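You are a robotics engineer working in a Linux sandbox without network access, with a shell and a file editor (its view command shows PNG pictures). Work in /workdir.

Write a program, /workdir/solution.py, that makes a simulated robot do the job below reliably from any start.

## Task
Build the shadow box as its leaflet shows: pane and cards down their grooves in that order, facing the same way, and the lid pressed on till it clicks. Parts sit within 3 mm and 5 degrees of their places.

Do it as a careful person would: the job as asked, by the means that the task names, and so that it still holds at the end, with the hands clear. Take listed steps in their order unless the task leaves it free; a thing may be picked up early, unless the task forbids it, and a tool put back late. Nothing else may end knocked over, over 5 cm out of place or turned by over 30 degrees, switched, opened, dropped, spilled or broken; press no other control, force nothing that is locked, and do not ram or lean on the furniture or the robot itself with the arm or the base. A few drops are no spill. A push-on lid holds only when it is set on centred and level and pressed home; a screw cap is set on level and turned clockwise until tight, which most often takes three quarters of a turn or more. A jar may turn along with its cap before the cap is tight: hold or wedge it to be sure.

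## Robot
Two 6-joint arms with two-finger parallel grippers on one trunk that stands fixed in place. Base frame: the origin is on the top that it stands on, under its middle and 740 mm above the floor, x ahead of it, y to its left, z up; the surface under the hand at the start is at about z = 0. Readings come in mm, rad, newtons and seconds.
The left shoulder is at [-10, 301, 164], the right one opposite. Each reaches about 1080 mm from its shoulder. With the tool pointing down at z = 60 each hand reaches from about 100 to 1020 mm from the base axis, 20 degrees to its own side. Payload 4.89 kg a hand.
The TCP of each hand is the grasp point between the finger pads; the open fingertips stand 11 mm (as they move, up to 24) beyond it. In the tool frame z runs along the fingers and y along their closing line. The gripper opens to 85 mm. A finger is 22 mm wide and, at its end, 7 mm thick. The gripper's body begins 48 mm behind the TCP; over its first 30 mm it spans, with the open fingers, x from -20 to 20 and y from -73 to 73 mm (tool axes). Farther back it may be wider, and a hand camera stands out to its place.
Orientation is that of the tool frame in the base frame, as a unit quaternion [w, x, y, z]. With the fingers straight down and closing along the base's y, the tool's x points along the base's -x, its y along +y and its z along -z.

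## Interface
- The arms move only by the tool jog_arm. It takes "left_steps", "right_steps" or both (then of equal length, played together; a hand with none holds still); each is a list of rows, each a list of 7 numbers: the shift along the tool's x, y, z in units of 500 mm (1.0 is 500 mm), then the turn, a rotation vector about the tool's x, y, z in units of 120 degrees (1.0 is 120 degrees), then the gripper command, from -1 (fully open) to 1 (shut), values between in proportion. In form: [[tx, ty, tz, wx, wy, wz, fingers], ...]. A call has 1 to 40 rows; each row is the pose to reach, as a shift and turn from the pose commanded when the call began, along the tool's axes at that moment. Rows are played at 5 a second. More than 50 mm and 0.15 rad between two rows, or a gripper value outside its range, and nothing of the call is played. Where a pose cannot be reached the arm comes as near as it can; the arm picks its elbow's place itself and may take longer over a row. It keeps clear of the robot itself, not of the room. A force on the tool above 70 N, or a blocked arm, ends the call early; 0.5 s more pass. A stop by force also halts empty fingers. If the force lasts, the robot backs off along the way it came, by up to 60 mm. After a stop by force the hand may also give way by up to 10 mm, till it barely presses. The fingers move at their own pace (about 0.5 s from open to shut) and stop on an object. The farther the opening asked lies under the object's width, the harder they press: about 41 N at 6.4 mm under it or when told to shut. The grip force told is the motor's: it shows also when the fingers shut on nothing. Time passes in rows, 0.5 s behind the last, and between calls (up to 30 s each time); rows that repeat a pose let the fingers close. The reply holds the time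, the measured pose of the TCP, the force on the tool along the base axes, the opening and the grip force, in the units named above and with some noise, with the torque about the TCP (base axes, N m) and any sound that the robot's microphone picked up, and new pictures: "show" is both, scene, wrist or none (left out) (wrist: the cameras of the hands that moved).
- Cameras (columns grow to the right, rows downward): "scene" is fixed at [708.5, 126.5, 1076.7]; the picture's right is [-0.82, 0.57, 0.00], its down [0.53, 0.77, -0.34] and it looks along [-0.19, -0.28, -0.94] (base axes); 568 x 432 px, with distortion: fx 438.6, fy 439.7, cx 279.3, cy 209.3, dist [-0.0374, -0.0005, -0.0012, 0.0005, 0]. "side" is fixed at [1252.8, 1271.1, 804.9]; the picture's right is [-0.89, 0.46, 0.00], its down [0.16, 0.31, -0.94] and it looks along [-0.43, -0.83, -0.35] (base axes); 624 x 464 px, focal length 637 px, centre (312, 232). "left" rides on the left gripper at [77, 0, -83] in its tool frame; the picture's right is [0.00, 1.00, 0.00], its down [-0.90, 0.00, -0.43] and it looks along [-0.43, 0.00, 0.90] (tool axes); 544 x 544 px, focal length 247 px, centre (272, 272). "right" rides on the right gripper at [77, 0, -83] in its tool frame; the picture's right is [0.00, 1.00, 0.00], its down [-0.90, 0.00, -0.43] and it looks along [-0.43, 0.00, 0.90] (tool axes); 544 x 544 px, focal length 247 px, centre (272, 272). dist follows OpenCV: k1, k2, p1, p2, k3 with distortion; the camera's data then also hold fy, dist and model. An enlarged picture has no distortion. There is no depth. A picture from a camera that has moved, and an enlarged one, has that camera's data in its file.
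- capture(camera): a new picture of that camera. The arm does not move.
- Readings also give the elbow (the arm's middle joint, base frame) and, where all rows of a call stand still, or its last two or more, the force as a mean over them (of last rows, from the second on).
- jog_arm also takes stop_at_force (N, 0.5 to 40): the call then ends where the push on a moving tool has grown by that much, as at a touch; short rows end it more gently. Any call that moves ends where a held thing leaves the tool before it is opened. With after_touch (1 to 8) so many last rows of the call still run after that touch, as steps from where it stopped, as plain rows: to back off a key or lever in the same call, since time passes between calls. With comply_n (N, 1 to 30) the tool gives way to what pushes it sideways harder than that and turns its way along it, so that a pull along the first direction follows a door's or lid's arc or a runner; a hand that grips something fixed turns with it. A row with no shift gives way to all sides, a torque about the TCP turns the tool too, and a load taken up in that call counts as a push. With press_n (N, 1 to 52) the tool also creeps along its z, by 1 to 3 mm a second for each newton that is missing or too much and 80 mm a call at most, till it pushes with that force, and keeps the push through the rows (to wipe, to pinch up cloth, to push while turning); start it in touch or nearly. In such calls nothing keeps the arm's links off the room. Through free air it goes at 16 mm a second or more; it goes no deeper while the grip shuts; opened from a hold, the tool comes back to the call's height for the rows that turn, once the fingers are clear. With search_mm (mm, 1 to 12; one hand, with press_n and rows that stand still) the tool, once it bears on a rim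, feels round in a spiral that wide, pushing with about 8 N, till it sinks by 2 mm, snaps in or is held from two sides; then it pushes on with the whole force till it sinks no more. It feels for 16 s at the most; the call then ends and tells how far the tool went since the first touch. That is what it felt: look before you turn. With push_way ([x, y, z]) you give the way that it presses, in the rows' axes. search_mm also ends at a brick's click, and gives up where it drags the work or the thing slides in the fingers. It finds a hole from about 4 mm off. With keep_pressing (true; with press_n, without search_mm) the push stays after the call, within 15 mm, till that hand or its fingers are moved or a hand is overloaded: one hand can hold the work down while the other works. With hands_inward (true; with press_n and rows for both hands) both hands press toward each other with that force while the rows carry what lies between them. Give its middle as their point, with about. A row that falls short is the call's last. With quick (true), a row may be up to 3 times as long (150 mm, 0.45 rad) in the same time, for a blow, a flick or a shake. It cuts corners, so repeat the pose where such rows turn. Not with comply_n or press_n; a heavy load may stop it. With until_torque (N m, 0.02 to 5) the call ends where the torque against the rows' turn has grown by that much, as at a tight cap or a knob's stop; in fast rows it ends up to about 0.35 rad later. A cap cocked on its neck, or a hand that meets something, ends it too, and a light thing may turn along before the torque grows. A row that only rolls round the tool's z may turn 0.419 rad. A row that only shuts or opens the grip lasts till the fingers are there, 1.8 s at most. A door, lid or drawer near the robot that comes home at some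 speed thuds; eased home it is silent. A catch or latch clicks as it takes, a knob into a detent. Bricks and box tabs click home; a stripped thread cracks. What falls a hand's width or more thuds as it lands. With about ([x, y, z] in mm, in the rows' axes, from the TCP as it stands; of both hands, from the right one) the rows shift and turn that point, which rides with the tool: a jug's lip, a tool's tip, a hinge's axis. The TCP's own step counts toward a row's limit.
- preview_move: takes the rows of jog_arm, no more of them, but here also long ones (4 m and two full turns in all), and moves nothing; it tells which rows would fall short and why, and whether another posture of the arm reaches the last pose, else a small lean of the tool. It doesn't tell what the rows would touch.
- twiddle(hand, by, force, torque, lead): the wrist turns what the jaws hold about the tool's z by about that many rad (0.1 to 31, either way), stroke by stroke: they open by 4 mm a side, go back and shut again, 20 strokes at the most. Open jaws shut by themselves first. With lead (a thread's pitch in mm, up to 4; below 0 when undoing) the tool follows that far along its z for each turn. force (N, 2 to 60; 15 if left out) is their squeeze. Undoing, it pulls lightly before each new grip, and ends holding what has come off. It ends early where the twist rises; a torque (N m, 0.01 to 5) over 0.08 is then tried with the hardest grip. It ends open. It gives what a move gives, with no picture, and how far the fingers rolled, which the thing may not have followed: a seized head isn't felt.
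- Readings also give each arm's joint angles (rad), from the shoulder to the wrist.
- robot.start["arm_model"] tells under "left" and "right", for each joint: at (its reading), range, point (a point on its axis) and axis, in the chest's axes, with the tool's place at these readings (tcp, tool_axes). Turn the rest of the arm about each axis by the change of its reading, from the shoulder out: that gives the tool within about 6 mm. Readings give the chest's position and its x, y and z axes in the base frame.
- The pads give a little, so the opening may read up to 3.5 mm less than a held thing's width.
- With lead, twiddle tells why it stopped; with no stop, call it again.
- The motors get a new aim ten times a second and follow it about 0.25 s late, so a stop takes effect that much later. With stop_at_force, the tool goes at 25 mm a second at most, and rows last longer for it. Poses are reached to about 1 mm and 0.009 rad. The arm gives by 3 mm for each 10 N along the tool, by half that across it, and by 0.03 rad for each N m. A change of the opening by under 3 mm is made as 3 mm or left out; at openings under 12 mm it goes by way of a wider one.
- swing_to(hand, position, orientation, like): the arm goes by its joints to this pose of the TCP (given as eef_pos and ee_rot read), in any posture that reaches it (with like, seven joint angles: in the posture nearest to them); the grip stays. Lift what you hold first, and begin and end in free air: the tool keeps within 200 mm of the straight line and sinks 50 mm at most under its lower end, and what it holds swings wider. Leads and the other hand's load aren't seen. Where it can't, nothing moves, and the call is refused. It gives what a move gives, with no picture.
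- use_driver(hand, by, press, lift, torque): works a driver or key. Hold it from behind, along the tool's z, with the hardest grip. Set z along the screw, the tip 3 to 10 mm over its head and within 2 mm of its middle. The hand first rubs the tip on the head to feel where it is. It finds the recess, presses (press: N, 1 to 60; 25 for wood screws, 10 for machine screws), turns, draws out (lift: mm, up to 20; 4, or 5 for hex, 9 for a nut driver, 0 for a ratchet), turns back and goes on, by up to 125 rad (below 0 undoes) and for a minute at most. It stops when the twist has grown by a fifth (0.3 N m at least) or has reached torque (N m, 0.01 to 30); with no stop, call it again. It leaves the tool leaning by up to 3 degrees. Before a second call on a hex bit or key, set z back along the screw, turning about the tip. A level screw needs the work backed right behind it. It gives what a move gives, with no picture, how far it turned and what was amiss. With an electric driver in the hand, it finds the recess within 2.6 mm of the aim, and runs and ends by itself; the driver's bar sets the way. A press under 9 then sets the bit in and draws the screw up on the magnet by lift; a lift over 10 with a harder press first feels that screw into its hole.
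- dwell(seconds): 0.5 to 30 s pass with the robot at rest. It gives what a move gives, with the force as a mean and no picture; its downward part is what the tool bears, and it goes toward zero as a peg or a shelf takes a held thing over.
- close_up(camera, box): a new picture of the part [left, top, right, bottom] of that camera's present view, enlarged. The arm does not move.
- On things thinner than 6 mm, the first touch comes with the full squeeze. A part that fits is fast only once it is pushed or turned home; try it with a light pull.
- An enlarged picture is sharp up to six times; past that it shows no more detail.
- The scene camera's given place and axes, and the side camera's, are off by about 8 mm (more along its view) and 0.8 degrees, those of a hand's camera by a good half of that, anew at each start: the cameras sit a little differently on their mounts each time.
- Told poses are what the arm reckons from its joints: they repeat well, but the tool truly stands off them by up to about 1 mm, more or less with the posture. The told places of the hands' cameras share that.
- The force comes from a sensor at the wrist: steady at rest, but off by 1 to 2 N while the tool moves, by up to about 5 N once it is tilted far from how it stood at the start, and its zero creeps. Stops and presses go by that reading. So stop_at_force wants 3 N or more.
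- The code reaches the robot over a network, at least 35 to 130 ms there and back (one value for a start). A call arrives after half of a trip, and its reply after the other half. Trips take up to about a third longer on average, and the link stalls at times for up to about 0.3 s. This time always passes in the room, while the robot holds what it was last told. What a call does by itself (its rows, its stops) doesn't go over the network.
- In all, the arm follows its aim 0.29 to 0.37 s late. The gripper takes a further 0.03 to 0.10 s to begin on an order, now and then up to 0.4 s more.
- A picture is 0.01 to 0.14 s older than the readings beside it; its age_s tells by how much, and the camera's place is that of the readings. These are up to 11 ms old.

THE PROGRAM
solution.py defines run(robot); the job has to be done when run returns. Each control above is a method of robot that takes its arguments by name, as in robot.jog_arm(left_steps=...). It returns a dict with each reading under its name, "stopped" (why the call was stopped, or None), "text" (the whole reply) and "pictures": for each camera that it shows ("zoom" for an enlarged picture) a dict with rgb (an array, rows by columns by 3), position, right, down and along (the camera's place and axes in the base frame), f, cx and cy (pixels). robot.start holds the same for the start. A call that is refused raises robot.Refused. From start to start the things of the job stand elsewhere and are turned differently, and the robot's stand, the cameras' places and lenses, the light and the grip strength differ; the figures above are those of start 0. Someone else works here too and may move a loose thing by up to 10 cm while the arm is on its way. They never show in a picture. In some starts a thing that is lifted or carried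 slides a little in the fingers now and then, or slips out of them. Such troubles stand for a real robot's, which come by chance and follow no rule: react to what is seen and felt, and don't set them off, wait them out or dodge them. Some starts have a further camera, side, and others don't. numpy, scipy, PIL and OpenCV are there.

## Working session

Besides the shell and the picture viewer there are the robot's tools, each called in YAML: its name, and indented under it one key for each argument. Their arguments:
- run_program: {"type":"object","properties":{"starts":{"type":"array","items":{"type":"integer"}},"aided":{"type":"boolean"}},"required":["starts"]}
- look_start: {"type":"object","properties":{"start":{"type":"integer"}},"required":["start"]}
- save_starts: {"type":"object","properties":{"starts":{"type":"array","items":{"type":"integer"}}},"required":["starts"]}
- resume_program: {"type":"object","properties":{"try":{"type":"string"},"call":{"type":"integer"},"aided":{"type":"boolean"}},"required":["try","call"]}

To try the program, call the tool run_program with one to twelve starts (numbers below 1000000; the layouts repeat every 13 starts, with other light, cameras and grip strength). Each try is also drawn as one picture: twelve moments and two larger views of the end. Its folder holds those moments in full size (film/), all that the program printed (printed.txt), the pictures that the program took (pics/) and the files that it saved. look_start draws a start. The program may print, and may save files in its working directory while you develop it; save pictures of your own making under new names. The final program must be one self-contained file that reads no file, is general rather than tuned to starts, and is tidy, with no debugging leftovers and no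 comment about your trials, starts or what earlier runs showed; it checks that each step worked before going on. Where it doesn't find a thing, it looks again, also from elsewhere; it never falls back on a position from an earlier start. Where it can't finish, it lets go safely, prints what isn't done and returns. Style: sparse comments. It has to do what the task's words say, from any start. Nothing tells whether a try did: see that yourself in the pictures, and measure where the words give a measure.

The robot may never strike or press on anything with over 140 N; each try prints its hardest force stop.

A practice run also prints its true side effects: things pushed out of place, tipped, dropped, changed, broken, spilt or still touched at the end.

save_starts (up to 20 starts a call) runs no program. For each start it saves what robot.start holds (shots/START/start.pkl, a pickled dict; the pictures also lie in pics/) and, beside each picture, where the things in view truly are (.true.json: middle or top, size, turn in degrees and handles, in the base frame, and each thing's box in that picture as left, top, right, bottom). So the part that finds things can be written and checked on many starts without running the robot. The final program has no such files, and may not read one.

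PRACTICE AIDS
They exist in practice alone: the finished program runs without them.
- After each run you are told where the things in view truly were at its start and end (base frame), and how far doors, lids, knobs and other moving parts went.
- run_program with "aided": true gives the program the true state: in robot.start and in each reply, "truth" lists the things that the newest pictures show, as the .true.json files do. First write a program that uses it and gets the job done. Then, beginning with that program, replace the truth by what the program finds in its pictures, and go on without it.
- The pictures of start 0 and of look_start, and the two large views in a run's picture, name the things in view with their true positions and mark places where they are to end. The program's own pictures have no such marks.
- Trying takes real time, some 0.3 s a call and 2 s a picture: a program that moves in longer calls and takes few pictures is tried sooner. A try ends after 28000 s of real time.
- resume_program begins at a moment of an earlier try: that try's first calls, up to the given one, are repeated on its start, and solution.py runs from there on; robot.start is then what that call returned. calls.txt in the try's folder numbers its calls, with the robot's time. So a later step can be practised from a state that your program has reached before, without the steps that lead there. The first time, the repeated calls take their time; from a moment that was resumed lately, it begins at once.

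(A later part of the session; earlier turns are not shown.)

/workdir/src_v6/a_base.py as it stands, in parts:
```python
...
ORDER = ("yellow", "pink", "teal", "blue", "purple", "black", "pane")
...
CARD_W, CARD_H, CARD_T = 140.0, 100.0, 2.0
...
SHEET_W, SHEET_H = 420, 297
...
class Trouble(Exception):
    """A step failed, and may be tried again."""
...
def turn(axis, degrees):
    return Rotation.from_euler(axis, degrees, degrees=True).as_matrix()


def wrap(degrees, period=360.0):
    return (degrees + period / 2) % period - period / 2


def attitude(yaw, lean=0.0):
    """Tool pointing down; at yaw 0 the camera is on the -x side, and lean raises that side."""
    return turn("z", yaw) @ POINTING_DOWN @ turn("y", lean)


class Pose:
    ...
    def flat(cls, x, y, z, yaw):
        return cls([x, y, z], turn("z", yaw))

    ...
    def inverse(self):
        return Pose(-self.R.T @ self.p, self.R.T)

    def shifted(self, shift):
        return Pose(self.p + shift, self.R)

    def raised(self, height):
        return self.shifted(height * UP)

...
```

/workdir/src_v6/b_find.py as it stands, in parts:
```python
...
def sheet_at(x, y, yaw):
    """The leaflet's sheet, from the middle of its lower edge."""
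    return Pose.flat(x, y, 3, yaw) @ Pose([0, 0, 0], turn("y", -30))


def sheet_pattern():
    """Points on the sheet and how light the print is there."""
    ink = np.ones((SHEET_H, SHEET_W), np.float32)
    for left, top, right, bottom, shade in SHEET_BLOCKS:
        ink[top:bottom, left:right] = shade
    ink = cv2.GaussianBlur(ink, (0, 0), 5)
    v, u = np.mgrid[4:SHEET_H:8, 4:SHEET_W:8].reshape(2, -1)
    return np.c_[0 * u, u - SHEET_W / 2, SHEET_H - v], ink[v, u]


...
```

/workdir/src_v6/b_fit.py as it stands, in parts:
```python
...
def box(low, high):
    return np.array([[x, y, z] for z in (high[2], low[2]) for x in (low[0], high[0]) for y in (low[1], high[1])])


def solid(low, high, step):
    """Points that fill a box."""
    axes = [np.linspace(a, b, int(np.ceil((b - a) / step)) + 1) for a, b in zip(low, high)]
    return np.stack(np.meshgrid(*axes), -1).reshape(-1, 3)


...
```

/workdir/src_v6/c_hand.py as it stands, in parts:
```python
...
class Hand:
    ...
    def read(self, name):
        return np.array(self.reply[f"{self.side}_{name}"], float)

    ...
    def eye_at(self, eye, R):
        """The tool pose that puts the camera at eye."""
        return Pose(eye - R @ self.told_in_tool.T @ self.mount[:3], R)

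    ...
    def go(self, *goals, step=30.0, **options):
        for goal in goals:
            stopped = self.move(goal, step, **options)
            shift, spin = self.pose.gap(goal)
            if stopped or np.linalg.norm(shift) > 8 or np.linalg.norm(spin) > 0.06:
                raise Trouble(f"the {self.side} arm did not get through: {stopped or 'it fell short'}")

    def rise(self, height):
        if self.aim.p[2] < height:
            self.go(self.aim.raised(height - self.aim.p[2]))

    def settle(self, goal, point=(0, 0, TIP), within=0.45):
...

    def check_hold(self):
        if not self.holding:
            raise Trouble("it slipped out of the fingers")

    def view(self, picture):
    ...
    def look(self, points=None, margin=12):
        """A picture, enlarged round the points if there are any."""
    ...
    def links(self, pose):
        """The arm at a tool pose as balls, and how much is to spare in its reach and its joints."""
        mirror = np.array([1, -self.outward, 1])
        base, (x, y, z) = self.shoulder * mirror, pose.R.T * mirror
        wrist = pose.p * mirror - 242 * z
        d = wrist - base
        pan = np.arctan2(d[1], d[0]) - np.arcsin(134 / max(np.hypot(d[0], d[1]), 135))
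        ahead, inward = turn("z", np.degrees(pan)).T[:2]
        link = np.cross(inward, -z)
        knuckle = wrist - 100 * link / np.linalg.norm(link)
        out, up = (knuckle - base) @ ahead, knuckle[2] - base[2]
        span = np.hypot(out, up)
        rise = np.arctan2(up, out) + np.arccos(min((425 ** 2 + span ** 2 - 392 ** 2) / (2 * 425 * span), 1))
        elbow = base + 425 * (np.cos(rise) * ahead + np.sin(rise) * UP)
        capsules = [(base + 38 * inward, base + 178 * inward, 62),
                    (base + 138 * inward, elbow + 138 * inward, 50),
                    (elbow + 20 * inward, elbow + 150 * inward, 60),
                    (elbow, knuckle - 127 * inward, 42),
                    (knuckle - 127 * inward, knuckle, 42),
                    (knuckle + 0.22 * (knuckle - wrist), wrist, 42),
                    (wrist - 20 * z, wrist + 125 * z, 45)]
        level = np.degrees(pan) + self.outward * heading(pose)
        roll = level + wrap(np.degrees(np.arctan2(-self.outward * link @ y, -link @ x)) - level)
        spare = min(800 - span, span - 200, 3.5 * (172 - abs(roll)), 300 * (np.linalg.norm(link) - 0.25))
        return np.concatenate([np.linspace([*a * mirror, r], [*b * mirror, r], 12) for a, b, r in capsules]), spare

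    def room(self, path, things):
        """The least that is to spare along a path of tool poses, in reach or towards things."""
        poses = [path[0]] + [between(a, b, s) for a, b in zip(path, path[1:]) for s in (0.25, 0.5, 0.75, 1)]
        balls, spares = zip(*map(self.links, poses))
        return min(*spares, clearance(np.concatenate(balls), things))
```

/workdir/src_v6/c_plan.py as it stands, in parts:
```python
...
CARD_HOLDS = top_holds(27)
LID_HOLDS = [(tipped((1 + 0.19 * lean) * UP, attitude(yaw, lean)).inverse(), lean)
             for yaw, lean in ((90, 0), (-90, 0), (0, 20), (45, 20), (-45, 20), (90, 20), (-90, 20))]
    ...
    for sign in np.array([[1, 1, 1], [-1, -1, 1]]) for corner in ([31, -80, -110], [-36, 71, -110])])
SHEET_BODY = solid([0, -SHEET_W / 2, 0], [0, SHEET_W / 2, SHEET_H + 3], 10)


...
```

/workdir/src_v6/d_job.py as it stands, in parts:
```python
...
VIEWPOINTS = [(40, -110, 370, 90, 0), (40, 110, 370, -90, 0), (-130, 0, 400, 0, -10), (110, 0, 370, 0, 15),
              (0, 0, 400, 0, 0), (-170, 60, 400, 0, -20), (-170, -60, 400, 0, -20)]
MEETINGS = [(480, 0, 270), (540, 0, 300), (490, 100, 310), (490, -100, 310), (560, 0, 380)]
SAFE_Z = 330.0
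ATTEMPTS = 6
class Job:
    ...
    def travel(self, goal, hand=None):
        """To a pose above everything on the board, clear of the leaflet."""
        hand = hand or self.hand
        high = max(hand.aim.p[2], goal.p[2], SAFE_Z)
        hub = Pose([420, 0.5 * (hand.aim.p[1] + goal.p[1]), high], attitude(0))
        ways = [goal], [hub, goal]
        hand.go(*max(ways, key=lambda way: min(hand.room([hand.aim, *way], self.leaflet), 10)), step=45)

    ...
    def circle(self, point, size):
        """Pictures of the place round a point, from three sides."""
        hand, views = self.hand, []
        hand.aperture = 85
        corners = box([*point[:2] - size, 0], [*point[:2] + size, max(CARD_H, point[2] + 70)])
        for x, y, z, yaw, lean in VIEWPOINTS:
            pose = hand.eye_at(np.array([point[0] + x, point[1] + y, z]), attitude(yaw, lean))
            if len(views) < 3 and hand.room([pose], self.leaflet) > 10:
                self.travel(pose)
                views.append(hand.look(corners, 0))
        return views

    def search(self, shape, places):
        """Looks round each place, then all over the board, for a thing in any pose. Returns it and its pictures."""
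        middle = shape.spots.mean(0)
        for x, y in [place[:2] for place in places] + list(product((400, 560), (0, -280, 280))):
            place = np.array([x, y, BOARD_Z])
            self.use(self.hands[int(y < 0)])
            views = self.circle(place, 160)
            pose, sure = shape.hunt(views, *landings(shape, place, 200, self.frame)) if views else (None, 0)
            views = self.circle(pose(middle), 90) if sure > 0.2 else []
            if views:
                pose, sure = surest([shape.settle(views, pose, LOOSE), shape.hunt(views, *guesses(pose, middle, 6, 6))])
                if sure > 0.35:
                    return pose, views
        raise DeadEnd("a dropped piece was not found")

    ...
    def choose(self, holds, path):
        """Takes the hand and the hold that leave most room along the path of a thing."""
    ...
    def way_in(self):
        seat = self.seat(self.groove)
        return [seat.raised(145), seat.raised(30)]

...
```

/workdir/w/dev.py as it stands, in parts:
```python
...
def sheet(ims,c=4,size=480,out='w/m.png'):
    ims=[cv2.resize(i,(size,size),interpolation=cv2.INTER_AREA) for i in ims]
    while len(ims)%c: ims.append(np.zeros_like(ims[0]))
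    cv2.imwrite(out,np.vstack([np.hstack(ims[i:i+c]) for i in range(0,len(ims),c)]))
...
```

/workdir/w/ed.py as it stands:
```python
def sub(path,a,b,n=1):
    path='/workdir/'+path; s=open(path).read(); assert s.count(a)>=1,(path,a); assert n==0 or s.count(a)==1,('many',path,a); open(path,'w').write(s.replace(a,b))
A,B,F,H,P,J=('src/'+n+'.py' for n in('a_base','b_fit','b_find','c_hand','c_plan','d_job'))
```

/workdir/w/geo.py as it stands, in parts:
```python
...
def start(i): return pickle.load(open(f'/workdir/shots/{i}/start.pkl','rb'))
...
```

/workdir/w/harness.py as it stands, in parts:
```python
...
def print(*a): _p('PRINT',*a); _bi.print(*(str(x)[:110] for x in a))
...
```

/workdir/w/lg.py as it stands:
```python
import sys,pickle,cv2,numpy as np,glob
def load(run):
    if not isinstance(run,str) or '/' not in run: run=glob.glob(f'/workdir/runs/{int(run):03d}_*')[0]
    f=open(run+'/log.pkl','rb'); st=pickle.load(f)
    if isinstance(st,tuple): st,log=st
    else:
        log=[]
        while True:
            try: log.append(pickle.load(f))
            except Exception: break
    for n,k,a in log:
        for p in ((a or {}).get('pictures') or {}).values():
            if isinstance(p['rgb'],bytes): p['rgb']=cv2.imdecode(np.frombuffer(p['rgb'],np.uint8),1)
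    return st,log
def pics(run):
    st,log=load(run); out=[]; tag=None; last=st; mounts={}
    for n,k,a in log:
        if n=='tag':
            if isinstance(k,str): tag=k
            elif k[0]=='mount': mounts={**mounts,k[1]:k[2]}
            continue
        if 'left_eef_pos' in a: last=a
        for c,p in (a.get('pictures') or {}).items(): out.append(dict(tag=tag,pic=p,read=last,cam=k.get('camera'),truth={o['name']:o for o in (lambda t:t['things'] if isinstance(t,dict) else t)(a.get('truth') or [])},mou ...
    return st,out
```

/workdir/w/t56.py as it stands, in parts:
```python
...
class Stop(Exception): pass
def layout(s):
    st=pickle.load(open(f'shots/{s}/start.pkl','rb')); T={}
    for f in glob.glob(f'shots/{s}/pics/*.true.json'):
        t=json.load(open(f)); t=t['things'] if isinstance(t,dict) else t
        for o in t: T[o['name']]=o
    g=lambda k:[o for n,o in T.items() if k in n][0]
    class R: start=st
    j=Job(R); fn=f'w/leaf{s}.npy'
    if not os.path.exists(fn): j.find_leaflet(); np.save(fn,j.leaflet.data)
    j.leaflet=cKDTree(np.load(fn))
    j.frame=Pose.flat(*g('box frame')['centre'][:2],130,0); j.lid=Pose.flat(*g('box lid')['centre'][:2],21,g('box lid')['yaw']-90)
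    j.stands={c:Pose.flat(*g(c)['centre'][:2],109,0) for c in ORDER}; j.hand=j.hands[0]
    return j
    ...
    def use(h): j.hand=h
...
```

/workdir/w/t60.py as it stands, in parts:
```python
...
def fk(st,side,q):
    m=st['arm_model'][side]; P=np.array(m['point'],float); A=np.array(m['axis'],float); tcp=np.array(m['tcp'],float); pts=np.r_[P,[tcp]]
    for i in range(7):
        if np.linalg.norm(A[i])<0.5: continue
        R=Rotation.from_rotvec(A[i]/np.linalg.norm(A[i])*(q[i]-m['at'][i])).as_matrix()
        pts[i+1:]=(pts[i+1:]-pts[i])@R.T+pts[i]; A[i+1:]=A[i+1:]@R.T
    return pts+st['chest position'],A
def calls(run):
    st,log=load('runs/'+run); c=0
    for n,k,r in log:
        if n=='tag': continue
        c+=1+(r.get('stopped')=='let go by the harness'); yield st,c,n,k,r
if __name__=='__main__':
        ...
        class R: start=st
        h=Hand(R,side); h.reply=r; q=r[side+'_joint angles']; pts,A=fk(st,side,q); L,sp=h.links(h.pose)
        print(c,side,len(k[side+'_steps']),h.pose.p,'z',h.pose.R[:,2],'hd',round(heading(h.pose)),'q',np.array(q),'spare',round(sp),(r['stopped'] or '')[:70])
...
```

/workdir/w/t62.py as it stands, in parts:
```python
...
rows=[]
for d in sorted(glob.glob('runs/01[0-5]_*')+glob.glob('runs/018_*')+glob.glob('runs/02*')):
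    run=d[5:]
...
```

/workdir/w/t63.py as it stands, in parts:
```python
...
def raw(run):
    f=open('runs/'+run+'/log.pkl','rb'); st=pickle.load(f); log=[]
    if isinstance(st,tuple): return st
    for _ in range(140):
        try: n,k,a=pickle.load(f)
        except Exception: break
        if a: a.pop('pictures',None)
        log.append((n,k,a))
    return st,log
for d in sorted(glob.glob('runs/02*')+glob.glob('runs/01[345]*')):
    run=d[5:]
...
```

View /workdir/start0/pics/000_side.png

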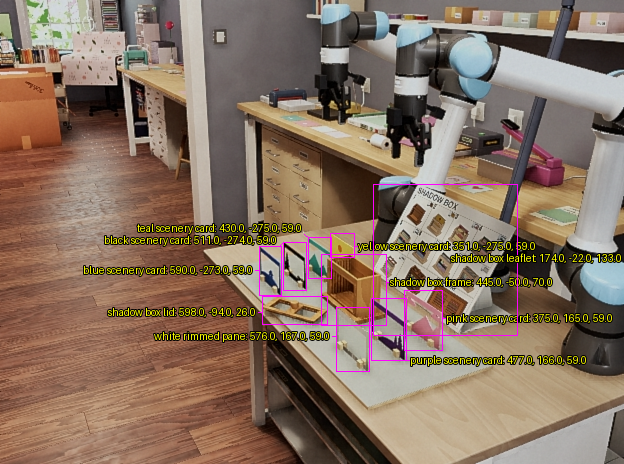

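```bash
cd /workdir && export PYTHONPATH=$PYTHONPATH:w && cat > w/t64.py <<'E'
from dev import *
import json,glob
ims=[]
for s in (1,2,6,7,11,12,3,4):
    for cam in ('scene','side'):
        f=glob.glob(f'shots/{s}/pics/*{cam}.true.json')
        if not f: continue
        t=json.load(open(f[0])); t=t['things'] if isinstance(t,dict) else t
        o=[o for o in t if 'leaf' in o['name']]
        if not o: continue
        im=cv2.imread(f[0].replace('.true.json','.png')); l,tp,r,b=o[0]['box']; m=25
        c=im[max(tp-m,0):b+m,max(l-m,0):r+m]; n=max(c.shape[:2]); c=cv2.copyMakeBorder(c,0,n-c.shape[0],0,n-c.shape[1],cv2.BORDER_CONSTANT)
        c=cv2.resize(c,(400,400),interpolation=cv2.INTER_CUBIC); cv2.putText(c,f'{s} {cam}',(4,20),0,0.7,(255,0,255),2); ims.append(c)
sheet(ims[:12],4,400)
E
python3 w/t64.py
```

```text
(no output)
```

View /workdir/w/m.png

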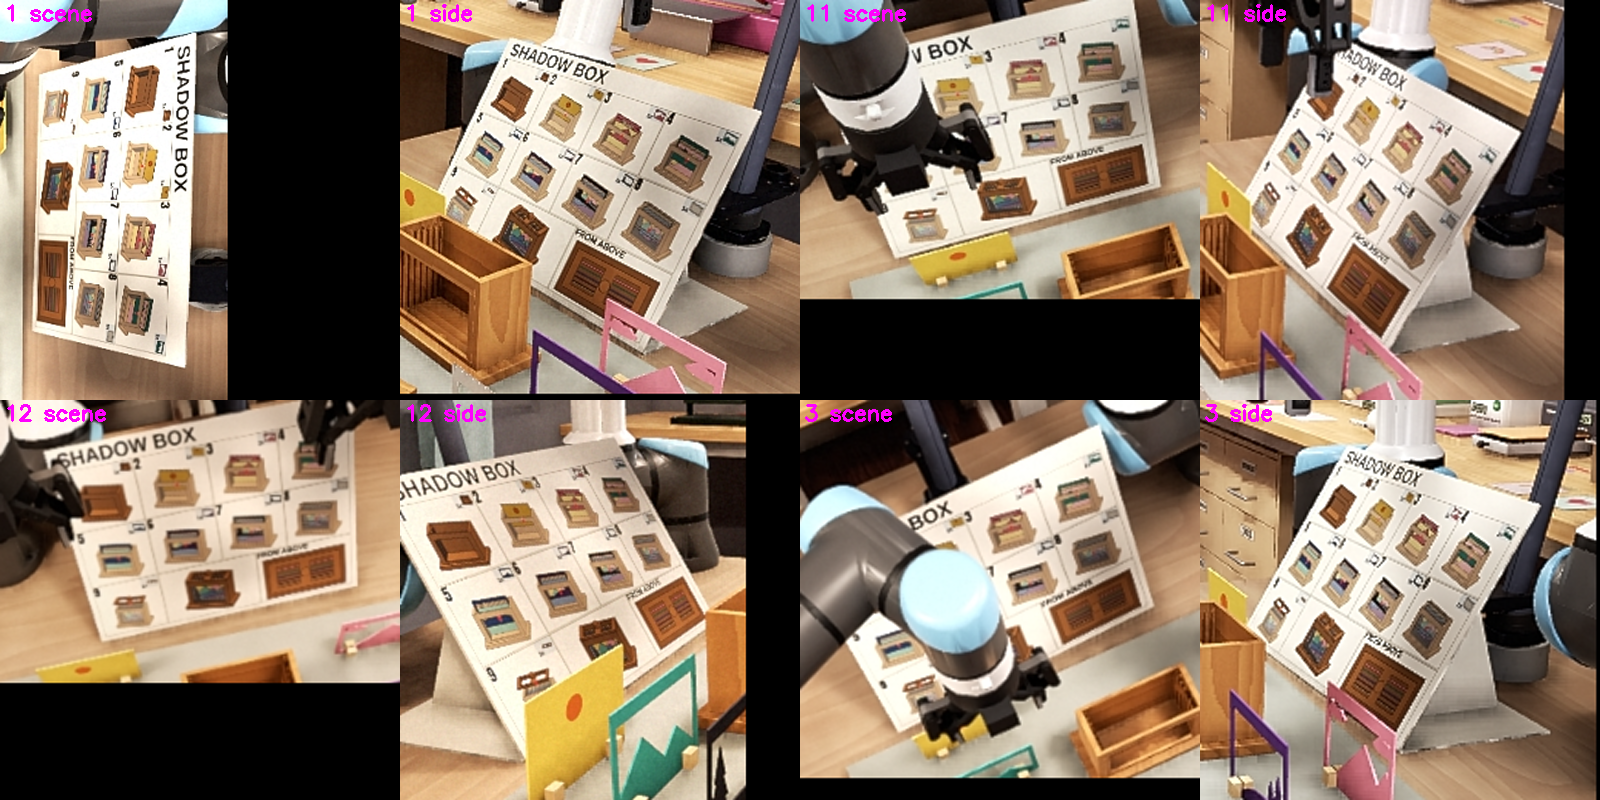

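```bash
cd /workdir && export PYTHONPATH=$PYTHONPATH:w && cat > w/t65.py <<'E'
from dev import *
import json,glob,pickle
a,h,w=map(float,sys.argv[1:4]); ims=[]
for s in (12,11,3,1):
    st=pickle.load(open(f'shots/{s}/start.pkl','rb')); p=st['pictures']['side']
    t=json.load(open(glob.glob(f'shots/{s}/pics/*side.true.json')[0])); t=t['things'] if isinstance(t,dict) else t
    o=[o for o in t if 'leaf' in o['name']][0]
    L=Pose.flat(*o['centre'][:2],0,o['yaw']-90)@Pose([96.5,0,0],np.eye(3))
    ax=np.array([p[k] for k in('right','down','along')])
    def pr(P): d=(L(P)-p['position'])@ax.T; return np.array([p['cx'],p['cy']])+p['f']*d[:,:2]/d[:,2:]
    sheetc=[[0,-210,3],[0,210,3],[-148.5,210,262],[-148.5,-210,262]]; uv=pr(sheetc); l,tp,r,b=o['box']
    allp=pr(box([-193,-210,0],[0,210,265])); off=np.array([(l+r)/2,(tp+b)/2])-(allp.min(0)+allp.max(0))/2
    K=5; o0=np.array([l-10,tp-10]); im=np.asarray(p['rgb'])[...,::-1]
    M=np.array([[K,0,-K*o0[0]+K/2],[0,K,-K*o0[1]+K/2]],float); c=cv2.warpAffine(im,M,(800,800),flags=cv2.INTER_CUBIC)
    for P,col in ((sheetc,(0,255,0)),([[0,-210,3],[0,210,3],[-193,210,3],[-193,-210,3]],(255,0,0)),([[-a,-w,3],[-a,w,3],[-h*0.577,w,h],[-h*0.577,-w,h]],(0,0,255))):
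        cv2.polylines(c,[((pr(P)+off-o0)*K).astype(np.int32)],True,col,1,cv2.LINE_AA)
    ims.append(c)
sheet(ims,2,800)
E
python3 w/t65.py 170 200 170
```

```text
(no output)
```

View /workdir/w/m.png

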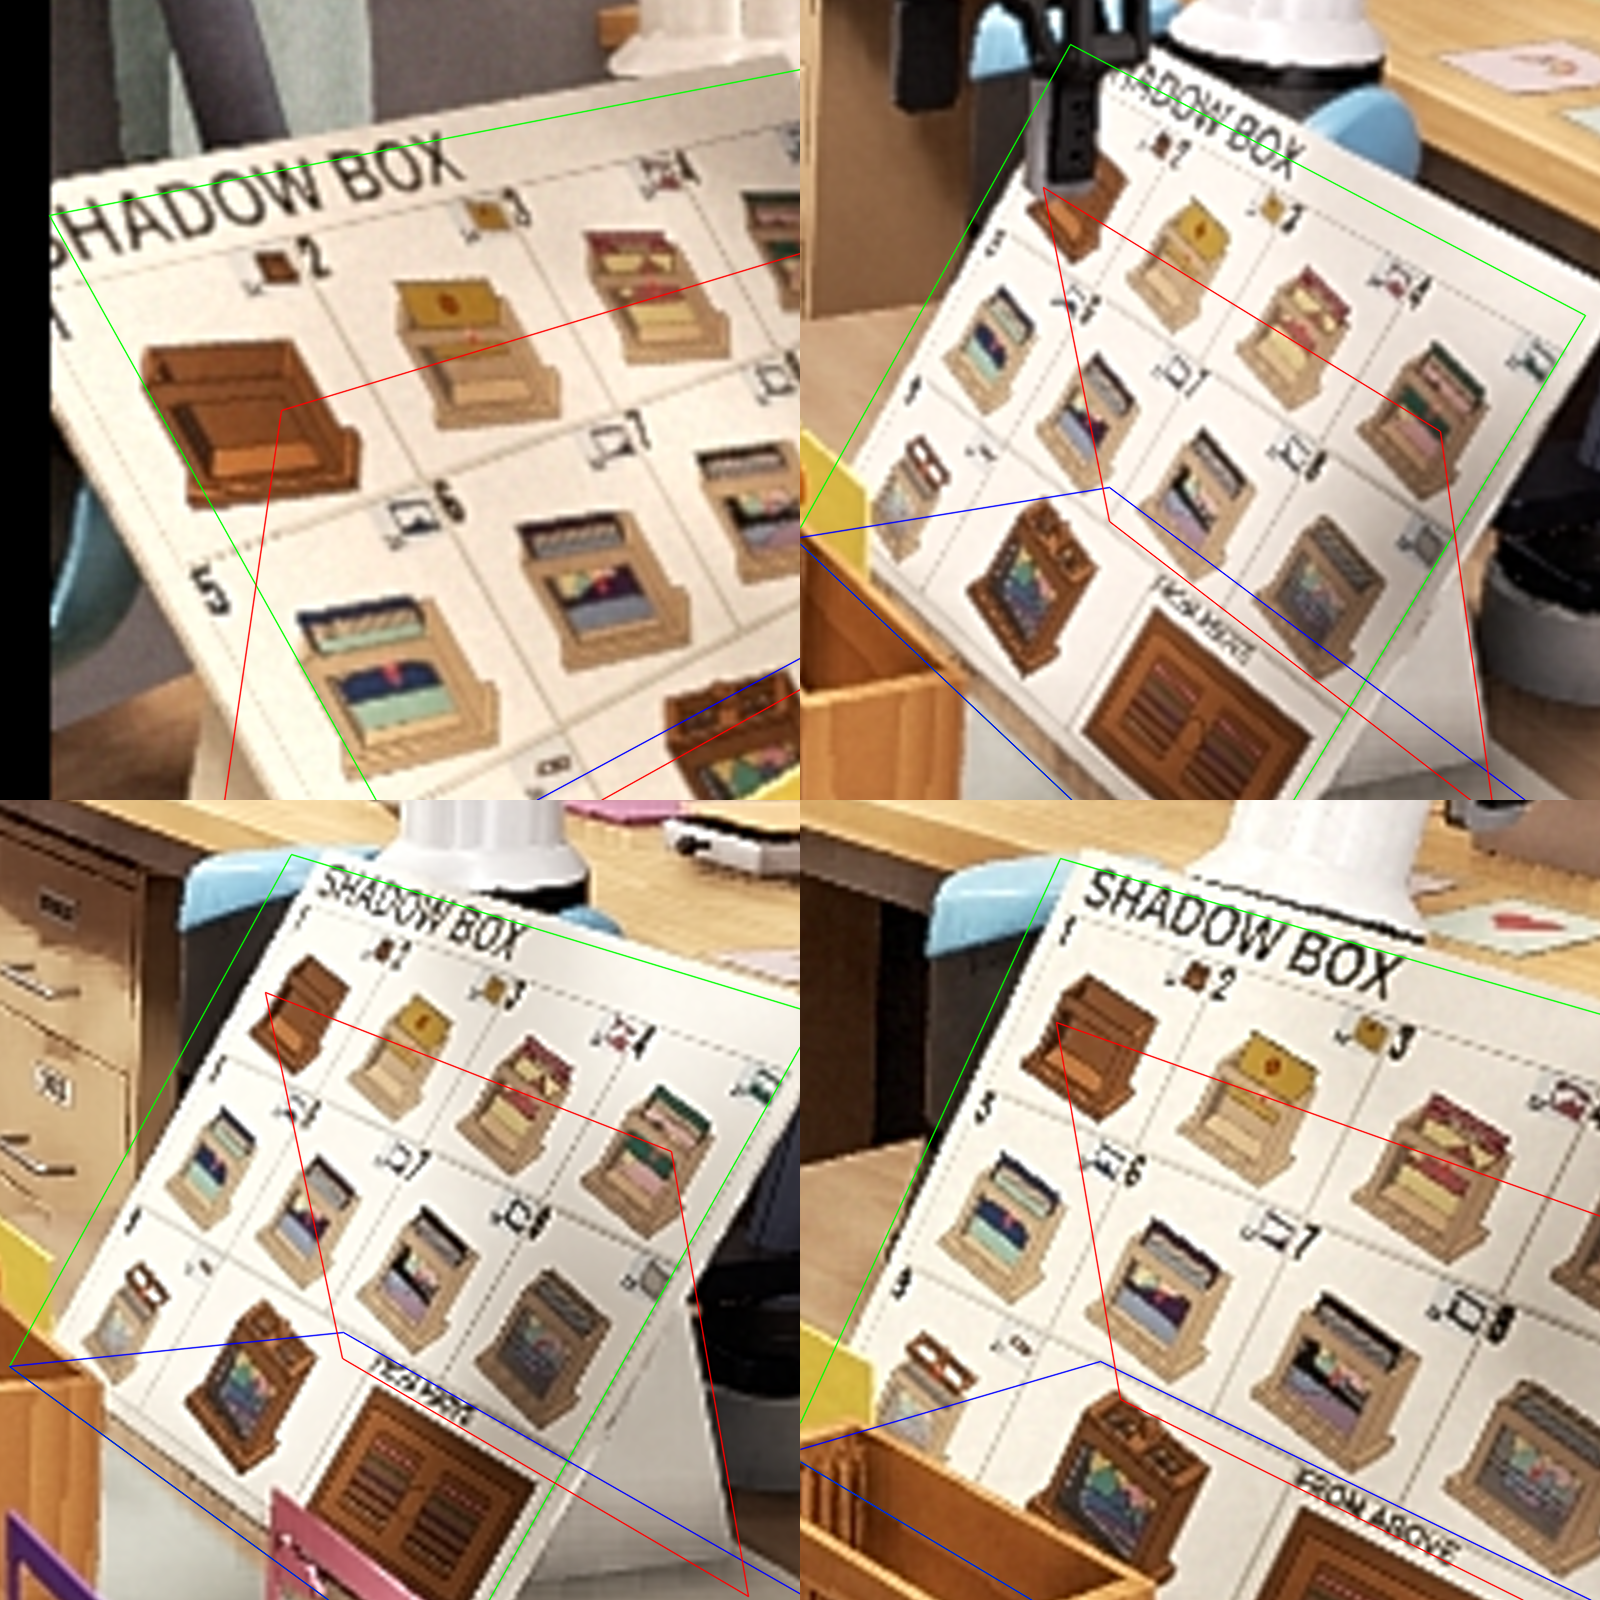

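```bash
cd /workdir && export PYTHONPATH=$PYTHONPATH:w && cat > w/t66.py <<'E'
from t60 import *
import glob,os,pickle
def raw(run):
    f=open('runs/'+run+'/log.pkl','rb'); st=pickle.load(f)
    if isinstance(st,tuple): return st
    log=[]
    while True:
        try: n,k,a=pickle.load(f)
        except Exception: break
        if a: a.pop('pictures',None)
        log.append((n,k,a))
    return st,log
rows=[]
for d in sorted(glob.glob('runs/01[0-5]_*')+glob.glob('runs/018_*')+glob.glob('runs/02*')):
    run=d[5:]
    if not os.path.exists(d+'/log.pkl'): continue
    st,log=raw(run); old=None; c=0; lastp={}
    for n,k,r in log:
        if n=='tag': continue
        c+=1+(r.get('stopped')=='let go by the harness')
        t=r.get('truth') or []; t=t['things'] if isinstance(t,dict) else t
        o=[o for o in t if 'leaflet' in o['name']]
        if not o: continue
        o=o[0]; moved=np.linalg.norm(np.subtract(o['centre'],old['centre'])) if old else 0; old=o
        if n!='jog_arm': continue
        side=[x for x in k if x.endswith('_steps')][0][:-6]; q=r[side+'_joint angles']; pts,A=fk(st,side,q)
        base=np.add(st['arm_model'][side]['point'][0],st['chest position']); ax=A[1]/np.linalg.norm(A[1]); base[2]=pts[1][2]
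        if ax[1]*base[1]>0: ax=-ax
        L=Pose.flat(*o['centre'][:2],0,o['yaw']-90).inverse(); cap=L(base+178*ax); s=np.sign(cap[1])
        if moved>1.5 or (abs(cap[1])<230 and cap[0]>-135): rows.append((round(abs(cap[1])),round(cap[0]),round(moved),run,c,side,round(q[0],2),round(q[1],2)))
seen=set()
for r in sorted(rows):
    key=(r[0]//6,r[1]//4,r[2]>1)
    if key not in seen or r[2]>1: seen.add(key); print(*r)
E
python3 w/t66.py
```

```text
123 -134 0 020_start209 158 right 0.04 -0.64
123 -132 0 020_start209 155 right 0.02 -0.34
123 -115 2 020_start209 125 right -0.07 -0.37
124 -116 1 020_start209 53 right -0.03 -0.39
125 -127 0 020_start209 191 right -0.04 -0.35
125 -124 0 020_start209 194 right -0.05 -0.67
125 -116 2 020_start209 60 right -0.04 -0.35
125 -112 0 020_start209 385 right -0.13 -0.37
126 -133 0 020_start209 62 right 0.05 -0.32
126 -111 5 020_start209 189 right -0.13 -0.38
128 -116 4 020_start210 47 right -0.07 -0.46
129 -124 0 020_start210 82 right -0.05 -0.44
129 -118 0 020_start210 60 right -0.08 -0.43
129 -116 0 020_start210 31 right -0.04 -0.43
129 -115 4 020_start210 29 right -0.04 -0.69
131 -131 0 014_start132 43 right 0.09 -0.34
131 -108 0 020_start210 111 right -0.14 -0.38
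131 -105 4 020_start210 49 right -0.15 -0.38
150 -126 0 013_start125 446 left 0.03 -0.58
150 -123 0 013_start125 104 left 0.02 -0.26
150 -106 0 013_start125 105 left -0.08 -0.29
162 -135 0 014_start129 468 right 0.08 -0.34
162 -130 0 014_start129 162 right 0.06 -0.15
162 -128 0 020_start220 192 right 0.04 -0.08
162 -116 2 014_start129 138 right -0.02 0.01
162 -114 0 020_start220 187 right -0.04 -0.18
162 -112 0 020_start220 190 right -0.05 -0.5
164 -99 3 020_start220 185 right -0.12 -0.2
165 -123 0 020_start220 56 right 0.05 -0.34
165 -120 0 020_start220 64 right 0.03 -0.36
165 -105 0 020_start220 55 right -0.05 -0.38
165 -103 0 020_start220 63 right -0.07 -0.39
166 -97 0 020_start220 66 right -0.1 -0.73
166 -95 0 020_start220 60 right -0.11 -0.35
167 -86 0 020_start220 53 right -0.16 -0.41
168 -83 0 020_start220 61 right -0.18 -0.43
183 -134 0 020_start219 494 right 0.04 -0.34
183 -132 0 020_start219 492 right 0.02 0.02
186 -125 0 020_start219 199 right 0.01 -0.11
186 -98 1 020_start219 209 right -0.17 -0.19
187 -122 0 020_start219 72 right 0.0 -0.08
187 119 520 020_start215 516 left -0.3 0.28
188 -98 2 020_start219 87 right -0.15 -0.19
199 122 0 020_start215 517 left -0.23 0.37
208 -121 0 012_start126 1 right 0.09 -0.34
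208 -116 0 013_start126 48 right 0.06 -0.37
209 -127 0 013_start126 55 right 0.12 -0.36
210 -133 0 013_start126 50 right 0.15 -0.32
214 -128 0 013_start127 175 left 0.01 -0.26
215 -129 0 010_start101 37 left 0.01 -0.42
215 -124 0 010_start101 31 left -0.02 -0.58
215 -120 0 013_start127 125 left -0.03 -0.34
215 -113 0 013_start127 176 left -0.07 -0.27
216 -106 0 013_start127 383 left -0.11 -0.82
217 -102 0 013_start127 135 left -0.13 -0.41
218 -97 0 013_start127 381 left -0.16 -0.5
222 -132 0 020_start215 442 right -0.03 -0.42
225 -120 0 014_start130 262 right 0.08 -0.34
226 -128 0 014_start130 94 right 0.12 -0.12
226 -111 0 020_start215 331 right -0.15 -0.19
227 -133 0 014_start130 69 right 0.15 -0.1
227 -122 0 020_start215 238 right -0.01 -0.48
227 -115 0 020_start215 164 right -0.04 0.01
228 -111 0 020_start215 166 right -0.07 -0.37
234 -71 12 018_start201 93 right -0.22 -0.19
238 -66 10 020_start215 81 right -0.33 -0.16
245 -253 7 020_start219 70 right 0.83 0.36
262 -66 520 020_start215 521 left -0.21 0.17
272 -26 7 020_start215 250 right -0.7 0.09
298 -206 8 018_start201 78 right 0.79 0.36
306 -229 8 018_start201 77 right 0.87 0.27
```

```bash
cd /workdir && export PYTHONPATH=$PYTHONPATH:w && python3 - <<'E'
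from ed import *
sub(H,'''        capsules = [(base + 38 * inward, base + 178 * inward, 62),
                    (base + 138 * inward, elbow + 138 * inward, 50),
                    (elbow + 20 * inward, elbow + 150 * inward, 60),
                    (elbow, knuckle - 127 * inward, 42),
                    (knuckle - 127 * inward, knuckle, 42),
                    (knuckle + 0.22 * (knuckle - wrist), wrist, 42),
''','''        joint = knuckle - 127 * inward
        capsules = [(base + 38 * inward, base + 178 * inward, 62),
                    (base + 138 * inward, elbow + 138 * inward, 56),
                    (elbow + 20 * inward, elbow + 150 * inward, 60),
                    (elbow, joint + 0.115 * (joint - elbow), 48),
                    (joint, knuckle, 62),
                    (knuckle, wrist, 56),
''')
sub(H,'''        if self.aim.p[2] < height:
            self.go(self.aim.raised(height - self.aim.p[2]))
''','''        """Straight up to a height, or as far towards it as the arm reaches."""
        least = min(self.links(self.aim)[1] - 1, 5)
        for lift in np.arange(height - self.aim.p[2], 0, -10):
            if self.links(self.aim.raised(lift))[1] > least:
                return self.go(self.aim.raised(lift))
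''')
sub(H,'''    def check_hold(self):
        if not self.holding:
            raise Trouble("it slipped out of the fingers")
''','''    def check_hold(self, widest=CARD_T + 1.4):
        if not self.holding:
            raise Trouble("it slipped out of the fingers")
        if self.read("opening") > widest:
            raise Trouble("the fingers stand too far apart for it")
''')
sub(P,'''SHEET_BODY = solid([0, -SHEET_W / 2, 0], [0, SHEET_W / 2, SHEET_H + 3], 10)
''','''SHEET_BODY = np.r_[solid([-2, -SHEET_W / 2, 0], [-2, SHEET_W / 2, SHEET_H + 3], 10),
                   Pose([0, 0, 265], turn("y", 43))(solid([0, -170, -230], [0, 170, 0], 10))]
''')
sub(F,"np.c_[0 * u, u - SHEET_W / 2, SHEET_H - v]","np.c_[0 * u, u + 4 - SHEET_W / 2, SHEET_H - v]")
E
cat > w/t67.py <<'E'
"""room for the normal picks and for viewpoints"""
from t56 import *
def true_leaflet(j,s):
    for f in glob.glob(f'shots/{s}/pics/*.true.json'):
        t=json.load(open(f)); t=t['things'] if isinstance(t,dict) else t
        for o in t:
            if 'leaflet' in o['name']:
                L=Pose.flat(*o['centre'][:2],0,o['yaw']-90); j.leaflet=cKDTree(sheet_at(*L([94,0,0])[:2],o['yaw']-90)(SHEET_BODY)); return o
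if __name__=='__main__':
  B=sheet_at(0,0,0)(SHEET_BODY); print(B[:1400].min(0),B[:1400].max(0),B[-800:].min(0),B[-800:].max(0))
  for s in range(13):
    j=layout(s); o=true_leaflet(j,s); out=[]
    j.use=lambda h:setattr(j,'hand',h)
    for g,c in enumerate(ORDER):
        j.groove=g; card=j.stands[c]; over=card.shifted([-55,0,150]); path=[j.way_in()[0],over,card,card.raised(150),*j.way_in()]
        h,held=j.choose(CARD_HOLDS,path); out.append(f"{h.side[0]}{h.room([p@held.inverse() for p in path],j.leaflet):.0f}")
        h.aim=j.way_in()[1]@held.inverse()
    lid=j.lid
    if abs(wrap(lid.yaw-j.frame.yaw))>90: lid=lid@Pose.flat(0,0,0,180)
    path=[j.frame.raised(130),lid.raised(150),lid,lid.raised(160),j.frame.raised(50),j.frame]; h,held=j.choose(LID_HOLDS,path); out.append(f"lid {h.side[0]}{h.room([p@held.inverse() for p in path],j.leaflet):.0f}")
    n=[]
    for x,y in product((320,400,560),(-280,-140,0,140,280)):
        n.append(''.join(str(sum(h.room([h.eye_at(np.array([x+a,y+b,z]),attitude(yaw,lean))],j.leaflet)>10 for a,b,z,yaw,lean in VIEWPOINTS)) for h in j.hands))
    print(s,o['centre'][:2],*out,'|',*n)
E
python3 w/t67.py
```

```text
[-184.24 -210.      2.  ] [ -1.73 210.   261.81] [-184.24 -160.      8.39] [-132.5  170.   232.5]
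0 [174.0, -22.0] l82 l79 l54 r3 r34 l29 l47 lid l12 | 65 77 77 77 76 44 67 77 76 74 13 46 65 73 71
1 [183.0, -120.0] l93 l93 l93 l55 l93 l59 l93 lid l93 | 62 77 77 77 76 42 76 77 76 74 11 55 65 74 71Traceback (most recent call last):
  File "/workdir/w/t67.py", line 24, in <module>
    print(s,o['centre'][:2],*out,'|',*n)
            ~^^^^^^^^^^
TypeError: 'NoneType' object is not subscriptable
```

```bash
cd /workdir && export PYTHONPATH=$PYTHONPATH:w && ls shots | tr '\n' ' ' && rm -f w/leaf*.npy && sed -i "s/print(s,o\['centre'\]\[:2\],/print(s,j.leaflet.data.mean(0)[:2].round(),bool(o),/" w/t67.py && python3 w/t67.py
```

```text
0 1 10 11 12 2 3 4 5 6 7 8 9 [-184.24 -210.      2.  ] [ -1.73 210.   261.81] [-184.24 -160.      8.39] [-132.5  170.   232.5]
0 [160. -22.] True l82 l79 l54 r3 r34 l29 l47 lid l12 | 65 77 77 77 76 44 67 77 76 74 13 46 65 73 71
1 [ 169. -120.] True l93 l93 l93 l55 l93 l59 l93 lid l93 | 62 77 77 77 76 42 76 77 76 74 11 55 65 74 71
2 [ 173. -117.] False l70 l93 l40 l20 l93 l45 l93 lid l71 | 63 77 77 77 76 42 77 77 76 74 11 55 66 74 71
3 [164.  -8.] True l88 l40 l62 r34 l39 l32 l31 lid l27 | 67 77 77 77 76 46 67 77 76 64 16 46 66 74 71
4 [179.  72.] False l80 l49 l62 r93 r67 r93 r38 lid r69 | 67 77 77 77 56 47 67 77 77 44 17 47 66 65 31
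5 [152.   5.] False l68 l29 l41 r33 l31 r56 l15 lid l9 | 67 77 77 77 66 46 67 77 76 64 17 36 66 64 61
6 [170. -17.] False l93 l62 l80 l22 l60 l50 l48 lid l38 | 66 77 77 77 76 46 77 77 76 74 15 56 66 74 71
7 [149.  -5.] False l61 l66 l34 r14 r40 r29 l32 lid l8 | 66 77 77 77 76 46 67 77 76 64 16 46 66 64 71
8 [173. 100.] False l74 r93 r93 r93 r55 r93 r40 lid r93 | 67 77 77 77 46 47 67 77 77 44 17 47 66 65 21
9 [157. -41.] False l93 l76 l72 l27 l73 l42 l62 lid l44 | 62 77 77 77 76 42 76 76 76 74 11 53 64 73 71
10 [161.  24.] False l83 r49 r78 r46 l32 l34 l9 lid r11 | 67 77 77 77 56 47 67 77 76 54 17 47 66 64 41
11 [175. -56.] True l93 l63 l93 l50 l67 l77 l70 lid l70 | 65 77 77 77 76 44 77 77 76 74 13 56 66 74 71
12 [161. -77.] True l93 l93 l65 l27 l93 l45 l93 lid l63 | 62 77 77 77 76 42 76 76 76 74 11 54 65 73 71
```

```bash
cd /workdir && export PYTHONPATH=$PYTHONPATH:w && python3 - <<'E'
from ed import *
sub(J,'''              (0, 0, 400, 0, 0), (-170, 60, 400, 0, -20), (-170, -60, 400, 0, -20)]
''','''              (0, 0, 400, 0, 0), (-170, 60, 400, 0, -20), (-170, -60, 400, 0, -20)]
VIEWPOINTS += [(x, -side * 150, 370, side * 90, 0) for x in (-100, 120) for side in (1, -1)]
''')
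sub(J,'''        hand, views = self.hand, []
        hand.aperture = 85
        corners = box([*point[:2] - size, 0], [*point[:2] + size, max(CARD_H, point[2] + 70)])
        for x, y, z, yaw, lean in VIEWPOINTS:
            pose = hand.eye_at(np.array([point[0] + x, point[1] + y, z]), attitude(yaw, lean))
            if len(views) < 3 and hand.room([pose], self.leaflet) > 10:
                self.travel(pose)
                views.append(hand.look(corners, 0))
        return views
''','''        def tour(hand):
            poses = [hand.eye_at(np.array([point[0] + x, point[1] + y, z]), attitude(yaw, lean))
                     for x, y, z, yaw, lean in VIEWPOINTS]
            return [pose for pose in poses if hand.room([pose], self.leaflet) > 10][:3]

        self.use(max(self.hands, key=lambda hand: (len(tour(hand)), hand.outward * point[1])))
        self.hand.aperture, views = 85, []
        corners = box([*point[:2] - size, 0], [*point[:2] + size, max(CARD_H, point[2] + 70)])
        for pose in tour(self.hand):
            self.travel(pose)
            views.append(self.hand.look(corners, 0))
        return views
''')
sub(J,'''            self.use(self.hands[int(y < 0)])
''','')
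E
python3 w/t67.py | cut -d'|' -f2; python3 w/t56.py all > w/cov.txt; grep -c . w/cov.txt; grep "NONE\|##\| of " w/cov.txt
```

```text
[-184.24 -210.      2.  ] [ -1.73 210.   261.81] [-184.24 -160.      8.39] [-132.5  170.   232.5]
 97 1111 1111 1111 119 76 1011 1111 1110 117 24 68 97 115 112
 94 1111 1111 1111 119 74 1110 1111 1110 117 22 87 107 116 112
 95 1111 1111 1111 119 74 1111 1111 1110 117 22 87 108 116 112
 910 1111 1111 1111 109 710 1011 1111 1110 97 210 610 99 116 112
 911 1111 1111 1111 79 711 1011 1111 1111 67 211 611 810 88 42
 910 1111 1111 1111 89 710 1011 1111 1110 87 211 510 89 96 82
 98 1111 1111 1111 119 78 1111 1111 1110 117 26 88 98 116 112
 98 1111 1111 1111 109 78 1011 1111 1110 97 29 69 98 106 112
 911 1111 1111 1111 69 711 1011 1111 1111 67 211 611 810 88 32
 94 1111 1111 1111 119 74 1110 1110 1110 117 22 85 106 115 112
 911 1111 1111 1111 79 711 1011 1111 1110 77 211 611 810 87 52
 97 1111 1111 1111 119 76 1111 1111 1110 117 24 88 108 116 112
 94 1111 1111 1111 119 74 1110 1110 1110 117 22 86 107 115 112
Still running in the background as job /tmp/bash_jobs.1000/ffcc19322031 (pid 26975).
```

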